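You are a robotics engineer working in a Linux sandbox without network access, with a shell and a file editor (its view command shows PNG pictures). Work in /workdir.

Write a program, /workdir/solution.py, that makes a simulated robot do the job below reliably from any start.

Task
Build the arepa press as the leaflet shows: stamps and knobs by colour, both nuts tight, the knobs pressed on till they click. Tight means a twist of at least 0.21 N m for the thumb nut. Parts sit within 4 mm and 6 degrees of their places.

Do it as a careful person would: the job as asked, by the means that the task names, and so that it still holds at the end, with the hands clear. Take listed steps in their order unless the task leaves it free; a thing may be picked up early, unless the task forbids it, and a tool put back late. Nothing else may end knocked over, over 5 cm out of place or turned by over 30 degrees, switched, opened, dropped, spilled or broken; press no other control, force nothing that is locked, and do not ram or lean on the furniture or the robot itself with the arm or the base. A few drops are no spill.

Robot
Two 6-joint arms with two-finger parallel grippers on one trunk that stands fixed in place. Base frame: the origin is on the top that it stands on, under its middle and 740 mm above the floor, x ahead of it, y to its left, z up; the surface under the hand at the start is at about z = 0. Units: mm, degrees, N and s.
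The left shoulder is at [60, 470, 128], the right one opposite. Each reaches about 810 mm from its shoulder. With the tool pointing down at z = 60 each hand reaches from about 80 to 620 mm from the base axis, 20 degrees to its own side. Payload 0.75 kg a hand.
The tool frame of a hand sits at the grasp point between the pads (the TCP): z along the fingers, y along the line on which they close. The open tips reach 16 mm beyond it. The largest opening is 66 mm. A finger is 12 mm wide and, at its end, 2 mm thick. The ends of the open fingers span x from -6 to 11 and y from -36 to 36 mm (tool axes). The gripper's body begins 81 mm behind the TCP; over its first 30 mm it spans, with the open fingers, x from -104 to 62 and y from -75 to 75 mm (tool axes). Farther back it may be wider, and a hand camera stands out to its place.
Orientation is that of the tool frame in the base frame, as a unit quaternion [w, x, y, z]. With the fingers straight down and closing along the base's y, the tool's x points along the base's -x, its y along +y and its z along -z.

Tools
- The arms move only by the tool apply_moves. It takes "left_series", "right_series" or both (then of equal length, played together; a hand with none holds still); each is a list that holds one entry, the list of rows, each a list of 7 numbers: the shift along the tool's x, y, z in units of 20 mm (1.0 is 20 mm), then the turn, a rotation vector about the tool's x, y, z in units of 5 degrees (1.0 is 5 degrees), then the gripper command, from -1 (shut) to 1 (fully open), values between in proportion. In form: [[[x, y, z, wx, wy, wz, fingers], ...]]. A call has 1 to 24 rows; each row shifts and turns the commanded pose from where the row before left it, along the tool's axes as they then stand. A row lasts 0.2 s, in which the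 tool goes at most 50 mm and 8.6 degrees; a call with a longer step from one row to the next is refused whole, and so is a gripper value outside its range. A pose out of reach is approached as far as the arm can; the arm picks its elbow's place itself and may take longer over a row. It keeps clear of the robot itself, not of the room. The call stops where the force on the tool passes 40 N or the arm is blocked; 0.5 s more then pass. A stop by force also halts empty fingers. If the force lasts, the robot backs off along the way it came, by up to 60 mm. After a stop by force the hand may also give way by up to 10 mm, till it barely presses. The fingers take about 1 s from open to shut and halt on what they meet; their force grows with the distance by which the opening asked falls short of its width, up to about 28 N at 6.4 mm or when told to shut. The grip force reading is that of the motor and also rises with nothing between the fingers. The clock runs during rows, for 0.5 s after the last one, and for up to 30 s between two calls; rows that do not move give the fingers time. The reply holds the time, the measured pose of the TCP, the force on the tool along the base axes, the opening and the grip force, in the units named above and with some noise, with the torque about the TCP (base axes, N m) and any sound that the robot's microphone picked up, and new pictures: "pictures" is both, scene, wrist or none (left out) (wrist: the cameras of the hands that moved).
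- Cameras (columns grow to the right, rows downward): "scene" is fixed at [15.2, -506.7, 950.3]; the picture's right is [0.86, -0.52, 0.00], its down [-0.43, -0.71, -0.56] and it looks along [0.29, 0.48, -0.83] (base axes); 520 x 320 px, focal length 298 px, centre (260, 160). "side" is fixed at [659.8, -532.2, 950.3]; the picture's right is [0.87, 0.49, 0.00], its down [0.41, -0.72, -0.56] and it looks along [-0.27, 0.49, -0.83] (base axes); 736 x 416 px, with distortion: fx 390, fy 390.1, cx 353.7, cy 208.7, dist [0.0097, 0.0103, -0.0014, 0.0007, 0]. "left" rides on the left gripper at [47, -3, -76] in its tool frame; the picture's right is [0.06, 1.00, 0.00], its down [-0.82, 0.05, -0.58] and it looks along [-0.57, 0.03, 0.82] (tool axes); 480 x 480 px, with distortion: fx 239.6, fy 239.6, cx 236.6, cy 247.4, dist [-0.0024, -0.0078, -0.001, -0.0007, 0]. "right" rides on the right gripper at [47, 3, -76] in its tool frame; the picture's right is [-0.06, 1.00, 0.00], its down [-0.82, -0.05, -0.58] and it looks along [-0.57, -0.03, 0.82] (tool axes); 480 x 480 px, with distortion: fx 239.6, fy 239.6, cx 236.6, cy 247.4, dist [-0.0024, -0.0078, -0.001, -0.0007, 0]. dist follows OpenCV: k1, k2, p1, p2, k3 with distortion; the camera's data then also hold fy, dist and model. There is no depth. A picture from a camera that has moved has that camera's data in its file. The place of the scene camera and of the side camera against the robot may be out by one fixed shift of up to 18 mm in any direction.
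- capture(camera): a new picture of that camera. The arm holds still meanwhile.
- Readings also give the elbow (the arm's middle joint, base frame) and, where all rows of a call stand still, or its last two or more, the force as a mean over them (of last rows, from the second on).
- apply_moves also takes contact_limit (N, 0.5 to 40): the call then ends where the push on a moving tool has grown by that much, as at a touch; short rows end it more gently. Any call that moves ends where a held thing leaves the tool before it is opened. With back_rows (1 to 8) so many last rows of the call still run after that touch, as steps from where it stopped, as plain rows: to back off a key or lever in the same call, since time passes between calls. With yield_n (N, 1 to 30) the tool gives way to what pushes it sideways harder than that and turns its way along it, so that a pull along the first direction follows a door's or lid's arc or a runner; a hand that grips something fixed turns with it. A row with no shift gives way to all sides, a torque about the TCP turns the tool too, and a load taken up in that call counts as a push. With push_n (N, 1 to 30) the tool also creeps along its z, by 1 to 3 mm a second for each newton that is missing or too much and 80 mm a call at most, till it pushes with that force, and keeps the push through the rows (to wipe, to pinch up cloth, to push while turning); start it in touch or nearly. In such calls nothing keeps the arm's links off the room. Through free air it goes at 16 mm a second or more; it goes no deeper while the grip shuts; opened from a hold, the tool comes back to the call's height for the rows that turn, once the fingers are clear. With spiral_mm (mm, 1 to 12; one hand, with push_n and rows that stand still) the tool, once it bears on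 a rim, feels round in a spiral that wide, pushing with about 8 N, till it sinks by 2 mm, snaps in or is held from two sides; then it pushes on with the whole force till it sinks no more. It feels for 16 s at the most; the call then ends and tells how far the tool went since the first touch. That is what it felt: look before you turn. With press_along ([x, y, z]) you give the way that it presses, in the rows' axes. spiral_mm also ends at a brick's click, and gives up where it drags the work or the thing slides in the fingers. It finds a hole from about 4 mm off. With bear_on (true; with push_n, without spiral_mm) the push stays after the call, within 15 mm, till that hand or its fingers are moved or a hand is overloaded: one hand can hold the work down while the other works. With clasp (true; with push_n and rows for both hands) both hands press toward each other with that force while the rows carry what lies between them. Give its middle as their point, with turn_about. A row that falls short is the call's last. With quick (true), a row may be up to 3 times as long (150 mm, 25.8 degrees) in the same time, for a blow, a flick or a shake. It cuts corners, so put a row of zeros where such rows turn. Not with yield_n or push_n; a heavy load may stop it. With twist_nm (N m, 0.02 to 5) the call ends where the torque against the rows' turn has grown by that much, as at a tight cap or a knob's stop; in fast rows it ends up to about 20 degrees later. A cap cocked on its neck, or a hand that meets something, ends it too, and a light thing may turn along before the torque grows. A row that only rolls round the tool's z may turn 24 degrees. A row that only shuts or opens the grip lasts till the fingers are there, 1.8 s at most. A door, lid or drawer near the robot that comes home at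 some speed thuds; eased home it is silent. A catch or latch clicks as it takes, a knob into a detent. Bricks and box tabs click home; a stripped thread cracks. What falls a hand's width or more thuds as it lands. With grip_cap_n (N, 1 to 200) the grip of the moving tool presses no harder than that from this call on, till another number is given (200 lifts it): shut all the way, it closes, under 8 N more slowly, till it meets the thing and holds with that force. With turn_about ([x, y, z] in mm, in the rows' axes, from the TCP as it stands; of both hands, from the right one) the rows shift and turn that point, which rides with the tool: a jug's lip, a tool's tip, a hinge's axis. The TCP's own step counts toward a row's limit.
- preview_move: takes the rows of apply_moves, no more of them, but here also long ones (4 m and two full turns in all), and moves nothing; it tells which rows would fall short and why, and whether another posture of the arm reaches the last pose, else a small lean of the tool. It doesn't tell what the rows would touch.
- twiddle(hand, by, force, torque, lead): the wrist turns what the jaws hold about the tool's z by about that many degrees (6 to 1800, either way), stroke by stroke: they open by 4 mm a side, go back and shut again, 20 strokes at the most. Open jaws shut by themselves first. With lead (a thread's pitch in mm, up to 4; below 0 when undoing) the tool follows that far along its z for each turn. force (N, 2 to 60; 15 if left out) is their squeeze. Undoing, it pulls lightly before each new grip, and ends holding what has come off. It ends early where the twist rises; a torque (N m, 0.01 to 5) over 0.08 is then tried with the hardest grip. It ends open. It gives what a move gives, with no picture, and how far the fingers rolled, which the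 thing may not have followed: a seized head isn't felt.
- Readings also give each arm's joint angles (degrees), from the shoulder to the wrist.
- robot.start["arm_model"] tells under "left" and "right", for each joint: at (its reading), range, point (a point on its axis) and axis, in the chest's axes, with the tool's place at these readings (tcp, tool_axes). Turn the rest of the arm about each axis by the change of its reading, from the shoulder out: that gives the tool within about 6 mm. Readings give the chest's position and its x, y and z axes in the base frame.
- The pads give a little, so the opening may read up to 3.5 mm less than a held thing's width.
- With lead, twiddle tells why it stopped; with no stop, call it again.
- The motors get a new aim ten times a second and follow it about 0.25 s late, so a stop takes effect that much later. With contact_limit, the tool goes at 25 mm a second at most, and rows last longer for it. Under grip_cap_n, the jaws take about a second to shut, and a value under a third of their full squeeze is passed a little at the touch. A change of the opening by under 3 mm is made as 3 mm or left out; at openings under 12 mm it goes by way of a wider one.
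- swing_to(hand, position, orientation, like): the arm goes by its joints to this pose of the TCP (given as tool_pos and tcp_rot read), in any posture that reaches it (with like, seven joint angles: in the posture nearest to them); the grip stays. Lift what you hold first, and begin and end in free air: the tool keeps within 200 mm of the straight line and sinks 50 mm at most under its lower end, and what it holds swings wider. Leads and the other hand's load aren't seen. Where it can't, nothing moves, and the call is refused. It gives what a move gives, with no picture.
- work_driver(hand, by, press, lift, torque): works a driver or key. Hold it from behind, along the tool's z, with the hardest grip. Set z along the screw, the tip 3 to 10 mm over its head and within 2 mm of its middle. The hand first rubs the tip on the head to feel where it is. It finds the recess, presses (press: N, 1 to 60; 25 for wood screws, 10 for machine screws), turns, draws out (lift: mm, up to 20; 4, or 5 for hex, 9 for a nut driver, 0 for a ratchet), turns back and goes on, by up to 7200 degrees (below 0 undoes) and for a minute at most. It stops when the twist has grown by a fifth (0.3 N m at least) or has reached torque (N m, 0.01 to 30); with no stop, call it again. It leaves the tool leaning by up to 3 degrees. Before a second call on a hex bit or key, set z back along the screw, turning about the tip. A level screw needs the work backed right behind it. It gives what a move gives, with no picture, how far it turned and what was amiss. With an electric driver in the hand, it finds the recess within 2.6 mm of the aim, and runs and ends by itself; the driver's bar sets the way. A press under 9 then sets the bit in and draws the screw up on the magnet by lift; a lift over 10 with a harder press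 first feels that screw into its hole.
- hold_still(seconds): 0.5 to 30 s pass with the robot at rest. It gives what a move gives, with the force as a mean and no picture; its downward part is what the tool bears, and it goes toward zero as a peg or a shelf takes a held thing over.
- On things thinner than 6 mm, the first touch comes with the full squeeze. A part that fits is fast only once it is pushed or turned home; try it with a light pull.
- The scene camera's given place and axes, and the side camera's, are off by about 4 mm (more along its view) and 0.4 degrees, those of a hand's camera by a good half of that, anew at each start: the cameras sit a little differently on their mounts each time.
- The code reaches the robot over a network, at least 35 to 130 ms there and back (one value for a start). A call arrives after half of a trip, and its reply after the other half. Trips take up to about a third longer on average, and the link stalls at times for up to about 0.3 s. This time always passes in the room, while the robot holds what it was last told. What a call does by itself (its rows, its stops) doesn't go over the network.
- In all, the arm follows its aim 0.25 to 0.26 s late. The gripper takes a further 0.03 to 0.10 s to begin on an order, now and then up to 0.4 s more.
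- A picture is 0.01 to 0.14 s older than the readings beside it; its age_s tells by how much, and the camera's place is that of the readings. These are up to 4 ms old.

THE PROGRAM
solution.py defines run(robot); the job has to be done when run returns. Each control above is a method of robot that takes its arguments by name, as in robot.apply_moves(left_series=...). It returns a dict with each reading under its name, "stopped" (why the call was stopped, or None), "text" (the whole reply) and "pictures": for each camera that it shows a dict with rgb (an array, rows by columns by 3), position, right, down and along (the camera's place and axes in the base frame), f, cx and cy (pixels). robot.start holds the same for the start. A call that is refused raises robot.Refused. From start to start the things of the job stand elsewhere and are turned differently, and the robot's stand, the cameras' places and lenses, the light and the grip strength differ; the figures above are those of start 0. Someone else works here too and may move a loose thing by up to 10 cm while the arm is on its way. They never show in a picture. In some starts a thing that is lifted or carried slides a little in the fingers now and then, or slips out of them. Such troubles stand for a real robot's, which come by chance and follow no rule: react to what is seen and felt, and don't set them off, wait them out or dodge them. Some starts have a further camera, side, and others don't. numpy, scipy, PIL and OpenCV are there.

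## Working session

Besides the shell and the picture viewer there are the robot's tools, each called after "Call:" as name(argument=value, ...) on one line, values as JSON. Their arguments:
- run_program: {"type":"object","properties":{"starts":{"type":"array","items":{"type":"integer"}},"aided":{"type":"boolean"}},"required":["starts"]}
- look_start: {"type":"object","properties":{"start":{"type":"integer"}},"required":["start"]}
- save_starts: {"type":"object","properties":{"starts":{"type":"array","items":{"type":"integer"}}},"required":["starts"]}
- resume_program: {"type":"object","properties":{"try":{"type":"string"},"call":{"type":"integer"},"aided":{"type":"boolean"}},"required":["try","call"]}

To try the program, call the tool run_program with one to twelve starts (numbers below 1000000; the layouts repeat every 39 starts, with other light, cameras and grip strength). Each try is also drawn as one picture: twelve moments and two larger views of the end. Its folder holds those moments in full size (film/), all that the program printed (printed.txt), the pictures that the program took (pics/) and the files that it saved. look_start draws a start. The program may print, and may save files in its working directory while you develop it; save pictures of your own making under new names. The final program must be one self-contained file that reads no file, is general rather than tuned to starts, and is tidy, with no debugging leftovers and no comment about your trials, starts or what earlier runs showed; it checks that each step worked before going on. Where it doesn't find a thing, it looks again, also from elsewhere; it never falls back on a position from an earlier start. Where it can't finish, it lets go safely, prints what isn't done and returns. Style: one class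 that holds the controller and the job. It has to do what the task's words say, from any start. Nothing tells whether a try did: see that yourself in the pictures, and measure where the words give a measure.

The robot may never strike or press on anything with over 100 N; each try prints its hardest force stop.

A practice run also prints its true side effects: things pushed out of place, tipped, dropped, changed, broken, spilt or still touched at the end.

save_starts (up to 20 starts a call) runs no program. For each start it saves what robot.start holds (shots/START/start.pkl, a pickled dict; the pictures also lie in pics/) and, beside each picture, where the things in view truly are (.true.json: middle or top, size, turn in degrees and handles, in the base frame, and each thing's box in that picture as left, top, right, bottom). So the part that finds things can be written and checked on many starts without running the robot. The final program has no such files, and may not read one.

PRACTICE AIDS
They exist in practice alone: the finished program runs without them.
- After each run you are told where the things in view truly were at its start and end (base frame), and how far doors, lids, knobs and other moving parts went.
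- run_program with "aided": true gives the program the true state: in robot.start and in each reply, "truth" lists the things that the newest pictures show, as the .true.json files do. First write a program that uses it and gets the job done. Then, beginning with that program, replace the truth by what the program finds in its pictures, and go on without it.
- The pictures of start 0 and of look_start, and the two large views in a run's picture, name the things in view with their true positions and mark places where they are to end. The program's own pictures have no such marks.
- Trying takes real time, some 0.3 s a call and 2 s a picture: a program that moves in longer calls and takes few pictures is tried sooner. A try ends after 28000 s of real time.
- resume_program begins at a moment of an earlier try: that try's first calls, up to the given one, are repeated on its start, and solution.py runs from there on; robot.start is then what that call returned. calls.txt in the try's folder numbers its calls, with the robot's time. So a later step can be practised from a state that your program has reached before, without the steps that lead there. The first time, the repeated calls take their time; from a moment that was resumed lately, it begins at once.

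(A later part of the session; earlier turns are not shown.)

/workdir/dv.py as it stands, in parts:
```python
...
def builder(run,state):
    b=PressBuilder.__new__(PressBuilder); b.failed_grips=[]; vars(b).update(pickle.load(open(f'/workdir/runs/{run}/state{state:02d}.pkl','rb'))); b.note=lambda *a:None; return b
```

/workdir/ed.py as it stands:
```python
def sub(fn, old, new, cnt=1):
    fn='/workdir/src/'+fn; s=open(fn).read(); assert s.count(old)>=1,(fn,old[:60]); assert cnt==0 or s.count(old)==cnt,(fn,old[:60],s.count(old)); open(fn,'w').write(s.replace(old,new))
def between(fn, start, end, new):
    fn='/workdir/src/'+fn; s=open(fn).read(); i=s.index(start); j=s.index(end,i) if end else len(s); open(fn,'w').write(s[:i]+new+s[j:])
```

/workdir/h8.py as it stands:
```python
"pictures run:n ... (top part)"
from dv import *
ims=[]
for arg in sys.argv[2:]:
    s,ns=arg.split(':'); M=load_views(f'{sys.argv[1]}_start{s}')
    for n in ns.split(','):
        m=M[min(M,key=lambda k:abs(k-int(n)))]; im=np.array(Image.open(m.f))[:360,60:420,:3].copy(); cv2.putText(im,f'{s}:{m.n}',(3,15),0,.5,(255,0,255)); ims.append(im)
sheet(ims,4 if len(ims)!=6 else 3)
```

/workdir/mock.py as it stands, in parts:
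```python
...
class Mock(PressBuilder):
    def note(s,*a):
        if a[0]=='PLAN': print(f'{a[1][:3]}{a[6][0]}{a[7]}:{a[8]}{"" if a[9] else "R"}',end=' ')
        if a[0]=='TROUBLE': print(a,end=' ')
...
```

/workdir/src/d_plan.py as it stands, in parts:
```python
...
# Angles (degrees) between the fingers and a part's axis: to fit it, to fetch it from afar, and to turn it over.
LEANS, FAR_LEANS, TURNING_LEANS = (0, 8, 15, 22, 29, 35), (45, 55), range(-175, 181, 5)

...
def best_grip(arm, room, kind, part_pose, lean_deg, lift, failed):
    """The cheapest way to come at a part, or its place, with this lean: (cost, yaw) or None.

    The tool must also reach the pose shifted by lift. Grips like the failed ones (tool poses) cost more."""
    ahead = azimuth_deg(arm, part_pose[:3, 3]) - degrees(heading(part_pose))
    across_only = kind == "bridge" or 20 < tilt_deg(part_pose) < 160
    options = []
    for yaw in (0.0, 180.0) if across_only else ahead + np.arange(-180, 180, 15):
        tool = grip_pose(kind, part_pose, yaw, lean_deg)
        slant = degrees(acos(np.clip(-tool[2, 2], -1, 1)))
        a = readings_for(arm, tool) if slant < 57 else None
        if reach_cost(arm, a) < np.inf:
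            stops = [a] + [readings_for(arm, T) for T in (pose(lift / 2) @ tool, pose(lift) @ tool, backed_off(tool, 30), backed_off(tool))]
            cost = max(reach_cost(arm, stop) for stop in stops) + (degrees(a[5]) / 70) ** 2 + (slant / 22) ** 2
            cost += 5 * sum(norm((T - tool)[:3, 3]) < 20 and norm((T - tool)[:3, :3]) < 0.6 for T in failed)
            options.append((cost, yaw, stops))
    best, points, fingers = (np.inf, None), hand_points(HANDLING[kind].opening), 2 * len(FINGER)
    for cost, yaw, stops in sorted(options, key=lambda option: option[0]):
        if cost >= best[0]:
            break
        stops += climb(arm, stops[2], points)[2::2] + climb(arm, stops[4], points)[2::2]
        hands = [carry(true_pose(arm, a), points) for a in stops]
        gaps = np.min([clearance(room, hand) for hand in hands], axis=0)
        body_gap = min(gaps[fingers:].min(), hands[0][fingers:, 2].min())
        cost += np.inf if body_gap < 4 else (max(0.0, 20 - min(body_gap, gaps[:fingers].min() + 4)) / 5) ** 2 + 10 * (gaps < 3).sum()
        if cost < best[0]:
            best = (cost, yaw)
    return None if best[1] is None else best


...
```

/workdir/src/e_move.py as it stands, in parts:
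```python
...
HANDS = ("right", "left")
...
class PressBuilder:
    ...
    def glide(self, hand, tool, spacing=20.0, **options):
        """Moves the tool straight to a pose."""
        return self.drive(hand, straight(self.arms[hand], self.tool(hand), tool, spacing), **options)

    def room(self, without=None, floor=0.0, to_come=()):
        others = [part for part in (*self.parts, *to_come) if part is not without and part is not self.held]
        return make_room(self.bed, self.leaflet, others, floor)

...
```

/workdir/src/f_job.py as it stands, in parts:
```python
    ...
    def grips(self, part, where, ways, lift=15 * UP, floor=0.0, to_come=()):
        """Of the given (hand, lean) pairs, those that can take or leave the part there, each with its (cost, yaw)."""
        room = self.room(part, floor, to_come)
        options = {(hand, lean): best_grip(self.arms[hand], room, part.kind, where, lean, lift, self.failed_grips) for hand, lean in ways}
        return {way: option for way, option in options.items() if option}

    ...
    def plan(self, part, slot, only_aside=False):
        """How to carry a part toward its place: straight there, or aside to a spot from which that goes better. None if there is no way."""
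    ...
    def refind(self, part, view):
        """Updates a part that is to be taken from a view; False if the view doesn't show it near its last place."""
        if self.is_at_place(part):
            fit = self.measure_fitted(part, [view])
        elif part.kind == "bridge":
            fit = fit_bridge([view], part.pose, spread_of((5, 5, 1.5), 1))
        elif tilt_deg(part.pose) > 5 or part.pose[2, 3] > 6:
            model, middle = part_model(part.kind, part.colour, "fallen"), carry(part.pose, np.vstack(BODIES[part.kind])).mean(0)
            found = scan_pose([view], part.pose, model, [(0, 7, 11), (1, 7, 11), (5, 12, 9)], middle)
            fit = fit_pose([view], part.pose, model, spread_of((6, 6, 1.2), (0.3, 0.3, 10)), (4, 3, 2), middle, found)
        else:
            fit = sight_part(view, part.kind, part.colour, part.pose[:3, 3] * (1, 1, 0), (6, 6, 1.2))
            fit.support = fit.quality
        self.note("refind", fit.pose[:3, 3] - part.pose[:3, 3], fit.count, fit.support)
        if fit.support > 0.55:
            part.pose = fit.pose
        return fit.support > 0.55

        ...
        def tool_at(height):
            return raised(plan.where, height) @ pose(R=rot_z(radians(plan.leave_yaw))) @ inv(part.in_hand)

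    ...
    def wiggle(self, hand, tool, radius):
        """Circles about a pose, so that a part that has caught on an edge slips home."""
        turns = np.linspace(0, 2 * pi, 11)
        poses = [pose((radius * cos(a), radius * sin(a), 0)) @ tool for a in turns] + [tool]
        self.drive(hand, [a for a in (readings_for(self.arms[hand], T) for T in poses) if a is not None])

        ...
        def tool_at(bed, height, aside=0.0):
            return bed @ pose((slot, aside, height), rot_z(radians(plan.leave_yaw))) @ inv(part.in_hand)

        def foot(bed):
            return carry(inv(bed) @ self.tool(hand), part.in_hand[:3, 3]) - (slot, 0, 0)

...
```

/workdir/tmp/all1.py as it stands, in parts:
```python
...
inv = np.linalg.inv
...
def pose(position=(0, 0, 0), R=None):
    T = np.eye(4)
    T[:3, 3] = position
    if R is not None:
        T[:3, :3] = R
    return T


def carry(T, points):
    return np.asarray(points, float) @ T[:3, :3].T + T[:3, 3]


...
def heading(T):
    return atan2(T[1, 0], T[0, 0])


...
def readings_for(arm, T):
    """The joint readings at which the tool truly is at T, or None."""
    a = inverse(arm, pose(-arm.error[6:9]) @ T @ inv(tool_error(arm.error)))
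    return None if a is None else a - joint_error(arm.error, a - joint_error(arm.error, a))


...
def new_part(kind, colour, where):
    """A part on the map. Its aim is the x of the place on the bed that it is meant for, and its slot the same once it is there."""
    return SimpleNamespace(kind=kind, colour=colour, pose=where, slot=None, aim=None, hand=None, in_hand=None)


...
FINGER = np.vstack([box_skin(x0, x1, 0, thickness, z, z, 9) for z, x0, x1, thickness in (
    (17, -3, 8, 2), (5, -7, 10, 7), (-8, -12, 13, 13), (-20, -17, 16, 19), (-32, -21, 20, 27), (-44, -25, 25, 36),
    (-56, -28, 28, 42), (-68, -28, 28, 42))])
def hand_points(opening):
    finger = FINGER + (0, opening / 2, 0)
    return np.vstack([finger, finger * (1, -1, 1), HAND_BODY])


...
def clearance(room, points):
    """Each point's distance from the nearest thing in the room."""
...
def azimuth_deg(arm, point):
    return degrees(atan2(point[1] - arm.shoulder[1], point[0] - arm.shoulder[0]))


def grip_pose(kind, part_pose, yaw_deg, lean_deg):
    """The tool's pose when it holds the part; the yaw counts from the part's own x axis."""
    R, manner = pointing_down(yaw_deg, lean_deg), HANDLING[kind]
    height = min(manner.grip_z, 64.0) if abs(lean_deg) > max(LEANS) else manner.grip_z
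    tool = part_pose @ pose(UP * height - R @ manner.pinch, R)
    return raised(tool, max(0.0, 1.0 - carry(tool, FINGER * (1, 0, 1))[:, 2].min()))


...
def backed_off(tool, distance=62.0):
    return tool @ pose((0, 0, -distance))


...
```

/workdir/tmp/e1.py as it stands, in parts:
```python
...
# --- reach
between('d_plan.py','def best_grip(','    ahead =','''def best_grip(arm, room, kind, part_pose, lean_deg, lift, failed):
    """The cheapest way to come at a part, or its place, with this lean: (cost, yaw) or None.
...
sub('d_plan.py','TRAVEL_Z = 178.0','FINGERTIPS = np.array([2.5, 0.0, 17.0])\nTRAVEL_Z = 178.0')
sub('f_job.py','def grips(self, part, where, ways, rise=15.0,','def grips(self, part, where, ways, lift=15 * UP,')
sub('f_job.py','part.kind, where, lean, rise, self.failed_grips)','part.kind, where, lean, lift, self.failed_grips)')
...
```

```bash
cd /workdir && ./lg 025_start63 339 346; ./lg 025_start65 361 368; python h8.py 025 63:338,340 65:360,363 61:93,175; ls runs/025_start63/film | head -3; cat runs/025_start63/calls.txt | sed -n 341,342p | cut -c1-200
```

```text
339 l 22 d 9 5 129 -14 -15 -97 |p 538.2 84.0 82.5 |F -17 17 -2 |o 48 |j 44 56 29 -15 86 108 
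340 l 1 d 0 0 0 0 0 0 |p 538.2 84.0 82.5 |F -17 17 -3 |o 48 |j 44 56 29 -15 86 108 
341 l 5 d -1 2 7 -2 -0 1 |p 538.1 83.6 74.7 |F -16 14 -2 |o 48 |j 44 62 19 -14 92 106 
342 l 1 d 0 0 0 0 0 0 |p 538.1 83.5 75.2 |F -16 13 -2 |o 48 |j 44 62 19 -14 92 106 
343 l 1 d 0 0 0 0 0 0 |p 538.1 83.5 75.2 |F -16 13 -1 |o 48 |j 44 62 19 -14 92 106 
344 l 1 d 0 0 0 0 0 0 |p 538.1 83.5 75.2 |F -15 14 -2 |o 48 |j 44 62 19 -14 92 106 
345 l 3 d 4 1 -0 -0 0 0 |p 538.2 82.6 74.5 |F -8 10 0 |o 48 |j 44 63 16 -14 94 105 
346 l 2 d 0 0 0 0 0 0 |p 538.2 82.6 74.5 |F -8 8 1 |o 48 |j 44 63 16 -14 94 105 
361 l 24 d -21 -45 41 8 -1 -156 |p 562.1 66.7 201.0 |F -20 18 -7 |o 48 |j 40 44 32 -3 74 154 
362 l 12 d -49 7 119 -0 -9 -22 |p 571.7 59.7 79.0 |F 4 -4 5 |o 48 |j 40 56 30 -3 72 175 
363 l 1 d 0 0 0 0 0 0 |p 571.7 59.7 79.0 |F 4 -3 5 |o 48 |j 40 56 30 -3 72 175 
364 l 1 d 0 0 0 0 0 0 |p 571.7 59.7 79.0 |F 4 -3 6 |o 48 |j 40 56 30 -3 72 175 
365 l 1 d 0 0 0 0 0 0 |p 571.7 59.7 79.0 |F 5 -3 6 |o 48 |j 40 56 30 -3 72 175 
366 l 1 d 0 0 0 0 0 0 |p 571.7 59.7 79.0 |F 4 -3 5 |o 48 |j 40 56 30 -3 72 175 
367 l 5 d -4 -0 1 -1 -2 1 |p 569.7 60.7 70.7 |F -1 0 2 |o 48 |j 40 62 21 -2 79 174 
368 l 3 d -0 1 2 -0 -0 1 |p 569.3 60.4 70.6 |F -4 4 2 |o 48 |j 40 62 21 -2 79 173 
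00_0s.png
01_40s.png
02_81s.png
341 751.8 s apply_moves
342 752.6 s apply_moves
```

View /workdir/tmp/a.png

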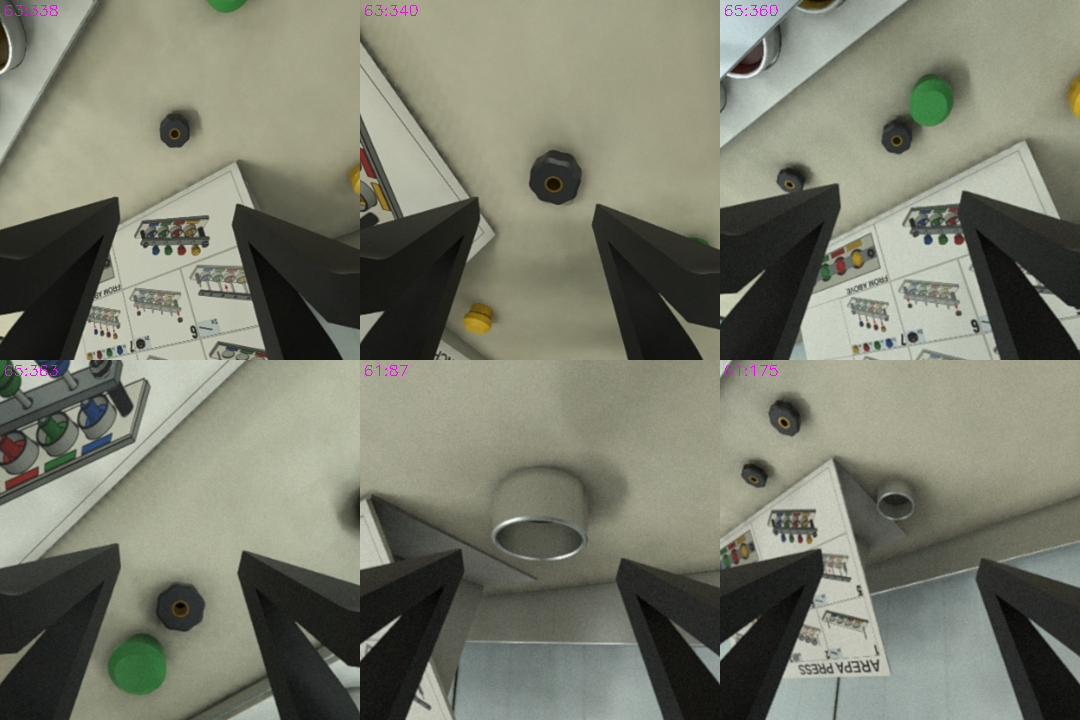

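```bash
cd /workdir && ./ln 025_start61 80 112 | cut -c1-120; ./lg 025_start61 86 95; for s in 64 67 70; do n=$(grep -m1 "left the tool" runs/025_start$s/notes.txt | awk '{print $2}'); echo "-- $s"; ./lg 025_start$s $((n-2)) $n; done;  ./lg 025_start70 319 321
```

```text
 81 bed 103 0.9 [-0.6 -0.3 0.9 -0.2 0.2 -0.3]
 81 home 119 0.71 [-0.2 1.7 -1.8] 1.9
 81 est [ 0.3 1.5 27.2] true [ 1. 0.9 29. ] tilt 0 
 81 STATE 1 t 172.0 real 165
 81 PLAN ring None -36.0 [654.1 62. 0. ] 0 left 45 16.5 False
 85 refind [ 1.7 -0.1 -2.4] 64 1.0
 87 refind [ 0.2 -0. 0.5] 64 1.0
 88 close_in 22.0 0 [ 4.4 -1.7 2.7]
 90 close_in 22.0 1 [0.9 1. 1. ]
 91 close_in 0.0 0 [1.9 1. 1.4]
 92 gripped 54.9 32.8
 !! 94 stopped in row 6 (left hand): the held thing left the tool
 94 TROUBLE the ring slipped out of the fingers
 99 PLAN ring None -36.0 [ 360.6 -513.4 0. ] 0 right 8 0.3 True
 102 refind [-0.1 0.5 -0.5] 64 1.0
 104 refind [-0.5 0. 1.6] 64 0.86
 105 close_in 22.0 0 [-3.2 0.5 0.8]
 106 close_in 0.0 0 [-3.4 1.2 1.6]
 108 close_in 0.0 1 [-1.7 -0. 0.9]
 109 gripped 55.2 32.5
86 l 12 d 46 15 135 -0 -14 -1 |p 620.9 98.1 68.6 |F 5 -3 5 |o 66 |j 33 43 65 4 28 1 
87 l 1 d 0 0 0 0 0 0 |p 620.9 98.1 68.6 |F 6 -3 4 |o 66 |j 33 43 65 4 28 1 
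88 l 7 d -5 0 38 0 -0 0 |p 642.3 80.8 37.5 |F -22 13 0 |o 66 |j 33 52 53 5 31 -0 
89 l 3 d -12 0 -31 -0 -1 0 |p 632.7 89.8 44.0 |F 24 -15 -3 |o 66 |j 33 49 58 5 30 -0 
90 l 4 d 9 1 29 0 1 0 |p 644.7 82.2 41.1 |F -23 15 -0 |o 66 |j 33 53 52 4 32 0 
91 l 4 d -0 0 22 0 0 0 |p 657.1 73.6 24.6 |F -25 16 2 |o 66 |j 33 58 44 4 34 0 
92 l 2 d 0 0 0 0 0 0 |p 656.9 73.3 24.7 |F -6 3 3 |o 55 |j 33 58 44 4 34 0 
93 l 3 d -24 -5 -24 1 -1 -1 |p 653.9 74.4 27.6 |F -7 4 -7 |o 55 |j 33 58 43 4 37 1 
94 l 24 d -4 -333 -225 32 0 27 |p 659.3 70.3 125.3 |F 15 -10 4 |o 0 |j 33 51 42 5 38 1 STOP
95 l 2 d 0 0 0 -0 0 -0 |p 659.3 70.3 125.3 |F 14 -10 4 |o 0 |j 33 51 42 5 38 1 
-- 64
153 r 2 d 0 0 0 0 0 0 |p 166.7 -350.6 95.5 |F 4 2 8 |o 9 |j 45 -15 136 3 82 -170 
154 r 3 d -9 -1 -29 1 2 0 |p 165.4 -350.6 117.7 |F 2 1 -9 |o 9 |j 45 -18 134 3 87 -170 
155 r 24 d -75 -158 -146 18 15 98 |p 164.9 -349.8 197.1 |F -1 -1 0 |o 0 |j 45 -23 122 3 104 -169 STOP
-- 67
345 l 2 d 0 0 0 0 0 0 |p 180.7 54.0 21.6 |F 2 -2 8 |o 34 |j 70 21 103 10 50 -59 
346 l 3 d -5 6 -32 -1 -0 -0 |p 182.8 59.9 30.7 |F -1 1 -12 |o 34 |j 70 20 102 9 54 -58 
347 l 24 d 37 221 -103 -9 0 -31 |p 185.0 60.8 156.5 |F 2 -5 3 |o 0 |j 70 12 88 6 76 -54 STOP
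-- 70
111 r 2 d 0 0 0 0 0 0 |p 51.1 -265.5 25.3 |F 0 -0 6 |o 55 |j 90 -12 146 3 48 2 
112 r 3 d -4 -2 -29 0 -1 -0 |p 53.6 -266.5 45.2 |F -1 1 -11 |o 55 |j 90 -15 144 2 54 2 
113 r 24 d -258 -208 -154 -3 -1 37 |p 56.7 -265.9 126.9 |F -0 2 -0 |o 0 |j 90 -24 134 1 73 3 STOP
319 r 2 d 0 0 0 0 0 0 |p 136.7 -83.6 28.0 |F 1 3 4 |o 34 |j 78 18 106 3 57 -9 
320 r 3 d -4 -0 -32 1 -1 -0 |p 138.3 -87.9 40.1 |F -0 1 -12 |o 34 |j 78 17 105 2 60 -9 
321 r 22 d -22 -211 -123 -1 -1 -4 |p 140.8 -89.0 118.1 |F 0 -2 -1 |o 0 |j 78 11 98 1 74 -8 STOP
```

```bash
cd /workdir && python - <<'E'
from ed import *
sub('f_job.py','            fit.support = fit.quality\n','            fit.pose, fit.support = pose(fit.pose[:3, 3], part.pose[:3, :3]), fit.quality\n')
sub('d_plan.py','(45, 55), range','(45, 55, 62), range')
sub('d_plan.py','if slant < 57 else','if slant < 63 else')
E
python - <<'E'
from dv import *
b=builder('025_start61',3); b.parts=[p for p in b.parts if not(p.kind=='ring' and p.slot is None)]
p=new_part('ring',None,pose((691,11,0))); b.parts.append(p)
print(b.grips(p,p.pose,itertools.product(HANDS,(45,55,58,62)))); print(b.plan(p,108.))
E
W=110 ./ln 025_start69 196 262 | grep -v " bed \|!!" | head -64
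```

```text
{}
None
 196 lined [-0.8 -0.2 47.7]
 197 sunk [ 2. -1.8 30.8] [-2.0, -4.7, 1.5]
 198 down [-5.7 3.8 21.1] [7.0, 14.9, 12.5]
 199 wiggled [-2.9 1. 21.1] [4.4, 8.8, 4.4]
 200 down [-2.9 1. 21.1] [4.3, 8.1, 5.3]
 201 wiggled [-2.8 1.6 20.8] [7.7, 13.9, 6.9]
 202 down [-2.9 1.6 20.8] [7.0, 14.3, 7.6]
 203 wiggled [-3.5 1.6 20.8] [2.5, 5.7, 3.8]
 204 down [-3.5 1.6 20.9] [2.0, 4.2, 2.9]
 205 wiggled [-3.5 2.2 20.7] [8.0, 15.1, 7.2]
 208 hold 103 0.75 [ 3.3 0.1 -1.9 -0.2 -1. 0. ]
 208 est [ 5.1 -2.8 108.2] true [ 9. -3.7 105. ] tilt 7 
 214 lined [-0.6 -0.5 48.4]
 215 sunk [ 1.8 -0.9 32.7] [2.4, 4.4, 5.7]
 216 down [-2.8 1.2 20. ] [1.3, 6.5, 10.0]
 217 wiggled [-1.4 1.2 19.5] [3.3, 6.9, 3.1]
 218 down [-1.1 1. 19.5] [-6.8, -12.0, -6.1]
 219 wiggled [-3.5 1.9 19.3] [6.1, 12.4, 5.1]
 220 down [-2.6 1.3 19.4] [-0.3, -2.6, -1.8]
 221 wiggled [-2.5 1.7 19.3] [2.1, 4.2, 1.2]
 222 down [-2.4 1.6 19.3] [-0.1, 1.1, -1.3]
 223 wiggled [-3. 2.1 18.9] [7.0, 15.0, 7.5]
 226 hold 103 0.79 [ 1.6 -0.1 -1.4 -0.2 -0.2 0. ]
 226 est [ 4.5 0. 107.4] true [ 7. -0.8 104. ] tilt 4 
 228 lined [-0.8 0.6 48.6]
 229 sunk [ 1.7 0.2 33.2] [1.1, 3.3, 4.9]
 230 down [-5.2 2.3 18.6] [5.7, 12.8, 10.4]
 231 wiggled [-2.6 1.3 18.4] [5.0, 9.0, 4.0]
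 232 down [-1.4 0.9 18.7] [-2.3, -6.2, -3.7]
 233 wiggled [-3.8 2.2 18.4] [8.4, 18.1, 5.5]
 234 down [-2.5 1.6 18.6] [0.9, 0.7, -1.4]
 235 wiggled [-1.4 0.9 18.5] [4.1, 6.8, 3.2]
 236 down [-1.4 0.8 18.4] [-2.3, -2.9, -0.6]
 237 wiggled [-2. 1.6 18.4] [1.0, 2.1, 0.9]
 237 TROUBLE the stamp would not go in
 240 hold 101 0.9 [ 6.7 0.5 -2.2 0. -4.6 -0. ]
 244 PLAN stamp yellow -108.0 [ 208.8 -372.4 -0. ] 0 right 29 8.4 True
 247 refind [-3.8 -0.1 2.2] 54 0.93
 250 refind [ 0.1 0.8 -2.2] 80 0.91
 251 close_in 22.0 0 [-1. -1.5 -2.5]
 252 close_in 0.0 0 [-0.1 -1.3 -1.3]
 253 gripped 9.0 23.3
 257 hold 103 0.9 [ 0.9 0. -1.9 -0.1 -0.2 0. ]
 257 est [ 5. -0.1 115. ] true [ 4.9 1.2 114. ] tilt 1 
 262 lined [-0.4 0.5 49.7]
```

```bash
cd /workdir && W=110 ./ln 025_start69 180 196 | grep -v " bed \|!!"; W=110 ./ln 025_start69 262 272 | grep -v " bed \|!!"; ./lg 025_start69 196 200; echo; grep -h -A12 "PLAN stamp.*True" runs/02[345]*/notes.txt >/dev/null; cat > s1.py <<'E'
import glob,sys,re
kind=sys.argv[2]
for d in sorted(glob.glob(f'runs/{sys.argv[1]}_start*')):
    out=[];cur=None
    for l in open(d+'/notes.txt'):
        w=l.replace('[',' ').replace(']',' ').split()
        if 'PLAN' in l: cur=(w[-4][0]+w[-3]) if w[2]==kind else None; first=True
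        if cur and ' lined ' in l: out.append('| '+cur)
        if cur and len(w)>4 and w[1] in('down','wiggled'): out.append(f'{float(w[4]):.1f}')
    print(d[-2:],*out[:24])
E
python s1.py '02[345]' stamp
```

```text
 180 sunk [-1.1 2.1 43.6] [-5.9, -14.0, 4.5]
 181 spiral [-0.7 1.3 21.9] [-0.2, -1.6, 1.1]
 182 down [-7.8 2.4 22. ] [5.4, 13.3, 13.2]
 183 wiggled [-3.6 1.4 22.1] [6.9, 12.6, 5.5]
 184 down [-3.7 1.5 22.1] [0.9, 1.9, 9.7]
 185 wiggled [-3.6 1.8 21.9] [1.7, 1.9, 1.9]
 186 down [-4.7 2.2 21.7] [1.3, 1.3, 8.6]
 187 wiggled [-3.4 2.4 21.7] [3.0, 6.2, 5.5]
 188 down [-4. 2.7 21.7] [-2.2, -6.1, 7.3]
 189 wiggled [-2.4 1.6 21.7] [2.1, 2.6, 2.3]
 192 hold 103 0.76 [ 1.4 0.5 -1.3 -0.4 -0.5 0.1]
 192 est [ 3. -1.3 108.7] true [ 9. -3.7 105. ] tilt 9 
 196 lined [-0.8 -0.2 47.7]
 262 lined [-0.4 0.5 49.7]
 263 sunk [ 1.5 -1.2 33. ] [-3.5, -8.5, -0.7]
 264 down [-2.3 3.1 16.1] [5.1, 11.9, 14.3]
 268 home 76 0.95 [1.7 0.2 1.9] 1.02
 268 est [ 0.7 0.2 72.9] true [-0.1 2.1 71. ] tilt 0 
 268 STATE 5 t 621.0 real 842
 268 PLAN stamp red -36.0 [200.7 363.1 0. ] 0 left 22 7.7 True
 272 refind [-1.3 -0.2 1.1] 54 0.94
196 r 9 d -0 -1 -0 -0 -0 0 |p 310.5 65.2 151.3 |F 4 4 6 |o 9 |j 65 24 79 -0 40 1 
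197 r 8 d 8 -0 12 -0 2 0 |p 310.0 65.3 134.9 |F -2 -5 2 |o 9 |j 65 26 79 -1 40 2 
198 r 5 d 15 -3 17 0 -1 0 |p 313.4 67.8 124.4 |F 7 15 12 |o 9 |j 65 26 82 -1 34 2 
199 r 13 d -9 2 -12 -0 -1 -0 |p 311.6 65.8 124.5 |F 4 9 4 |o 9 |j 65 26 82 -0 35 1 
200 r 2 d 0 -0 0 -0 -0 -0 |p 311.6 65.8 124.5 |F 4 8 5 |o 9 |j 65 26 82 -0 35 1 

50 | r29 16.1 | r15 16.5 | r8 16.4 | r0 16.3
51 | r15 16.3 | r8 16.6 | r0 16.3 | r8 16.2
52 | l8 17.9 | l22 15.6 | r8 16.1 | r0 18.7 18.3 18.2 17.7
53 | r35 15.8 | l15 15.7 | r8 16.4 | r0 17.6
54 | r22 16.9 | r29 15.9 | r0 17.0 | r0 20.9 20.4 20.4 20.2 20.2 20.0 20.0 19.8 | r0 18.6 18.0 18.1 17.2
55 | r22 16.7 | r29 15.5 | r0 16.2 | r0 18.9 18.3 18.3 17.9
56 | r15 16.3 | r8 15.2 | r0 16.1 | r8 18.5 18.0 18.1 17.7
76 | l8 18.9 18.8 18.8 18.7 18.6 18.6 18.6 18.3 | l8 19.5 19.7 19.6 19.6 19.4 19.4 19.3 19.1 | l8 19.3 19.4 19.4 19.2 19.0
80 | r22 16.1 | r8 16.4 | r0 16.0 | r0 18.7 18.8 18.8 18.6 18.5 18.4 18.4 18.2 | r0 17.0
81 | r22 17.1 | l22 15.6 | r0 15.6 | r0 18.5 17.8
86 | r29 16.1 | r8 16.9 | r0 16.7 | r22 15.8
88 | l15 18.2 17.6 | l22 15.8 | r15 15.9 | r15 17.9
54 | r22 16.8 | r29 15.7 | r0 16.8 | r0 19.0 18.4 18.2 17.6
57 | r15 17.4 | r8 16.3 | r0 16.2 | r8 17.7
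58 | r22 16.3 | l29 14.8 | r0 15.9 | r0 16.4
88 | l15 18.7 18.8 18.5 18.8 19.8 18.5 18.2 18.3 | l15 18.7 18.8 18.5 18.2 18.4 18.4 18.1 17.8 | l22 16.0 | r15 15.6 | r15 18.0
59 | r15 16.8 | r8 22.2 22.1 22.1 22.0 22.0 21.8 21.8 21.7 | r8 16.4 | r0 16.3 | r0 18.3 17.9
60 | l8 15.9 | l15 15.8 | r15 16.2 | r0 17.8
61
62 | r8 16.9 | r0 17.0 | r0 16.7 | r0 18.3 17.9
63 | r29 16.5 | l29 15.3 | r8 17.1 | r15 16.8
64 | l8 16.9 | l8 16.4 | r15 15.1 | r8 19.4 18.3 18.4 17.9
65 | l8 17.4 | l22 15.0 | r15 15.9 | r0 18.3 18.1 18.1 17.8
66 | r22 16.7 | r8 16.1 | r0 16.4 | r0 18.0 17.6
67 | l0 19.4 19.0 19.0 18.9 18.9 18.7 18.7 18.3 | l0 17.4 | l22 16.4 | r15 15.7 | r0 16.7
68 | r22 15.5 | l29 15.2 | r0 16.7 | r0 18.9 18.0 18.2 18.0 18.1 17.9
69 | r29 20.4 20.6 20.6 20.3 20.4 20.0 20.1 19.7 | r29 22.0 22.1 22.1 21.9 21.7 21.7 21.7 21.7 | r29 21.1 21.1 21.1 20.8 20.8
70 | r29 16.0 | l15 15.9 | r0 18.1 17.8 | r0 17.1
```

```bash
cd /workdir && python - <<'E'
from ed import *
between('f_job.py','''            for _ in range(4):
                before = foot(bed)[2]''','        raise RuntimeError(f"the {part.kind} would not go in")','''            home = manner.seat + min(8.0, (manner.entry - manner.seat) / 2)
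            for _ in range(4):
                before = foot(bed)[2]
                self.glide(hand, tool_at(bed, max(manner.seat - 4, before - 45)), pace=7.0)
                self.note("down", foot(bed), self.reply[hand + "_contact_force"])
                if part.kind == "ring" or foot(bed)[2] > max(home, before - 35):
                    self.wiggle(hand, tool_at(bed, max(manner.seat - 6, foot(bed)[2] - 10)), 3.0)
                    self.note("wiggled", foot(bed), self.reply[hand + "_contact_force"])
                if foot(bed)[2] < home:
                    return
''')
E
python - <<'E'
from dv import *
b=builder('025_start61',3); b.parts=[p for p in b.parts if not(p.kind=='ring' and p.slot is None)]
p=new_part('ring',None,pose((691,11,0))); arm=b.arms['left']; room=b.room(); print(arm.links,b.leaflet[:3,3],degrees(heading(b.leaflet)),carry(inv(b.leaflet),p.pose[:3,3]))
for lean in(45,55,62):
  for dy in(-30,-15,0,15):
    T=grip_pose('ring',p.pose,azimuth_deg(arm,p.pose[:3,3])+dy,lean); a=readings_for(arm,T); P=carry(T,hand_points(66)); n=2*len(FINGER)
    print(lean,dy,None if a is None else np.degrees(a).round(),clearance(room,P[n:]).min().round(),clearance(room,P[:n]).min().round(),P[n:,2].min().round(), None if a is None else np.degrees(readings_for(arm,backed_off(T))).round())
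E
```

```text
[305.84 300.01 199.72] [ 593.1  -234.38   -0.19] -89.66899058568686 [-244.81   99.31    0.22]
45 -30 None 24.0 9.0 37.0 None
45 -15 None 18.0 3.0 37.0 None
45 0 None 12.0 0.0 37.0 None
45 15 None 4.0 0.0 37.0 None
55 -30 None 48.0 9.0 19.0 None
55 -15 None 41.0 3.0 19.0 None
55 0 None 33.0 0.0 19.0 None
55 15 None 23.0 0.0 19.0 None
62 -30 None 64.0 9.0 6.0 None
62 -15 None 56.0 3.0 6.0 None
62 0 [-35.  -8.  18.  -4.  19.  -1.] 41.0 0.0 6.0 [-35. -28.  52.  -5.   5.   1.]
62 15 None 28.0 0.0 6.0 None
```

```bash
cd /workdir && ./mk
```

```text
(no output)
```

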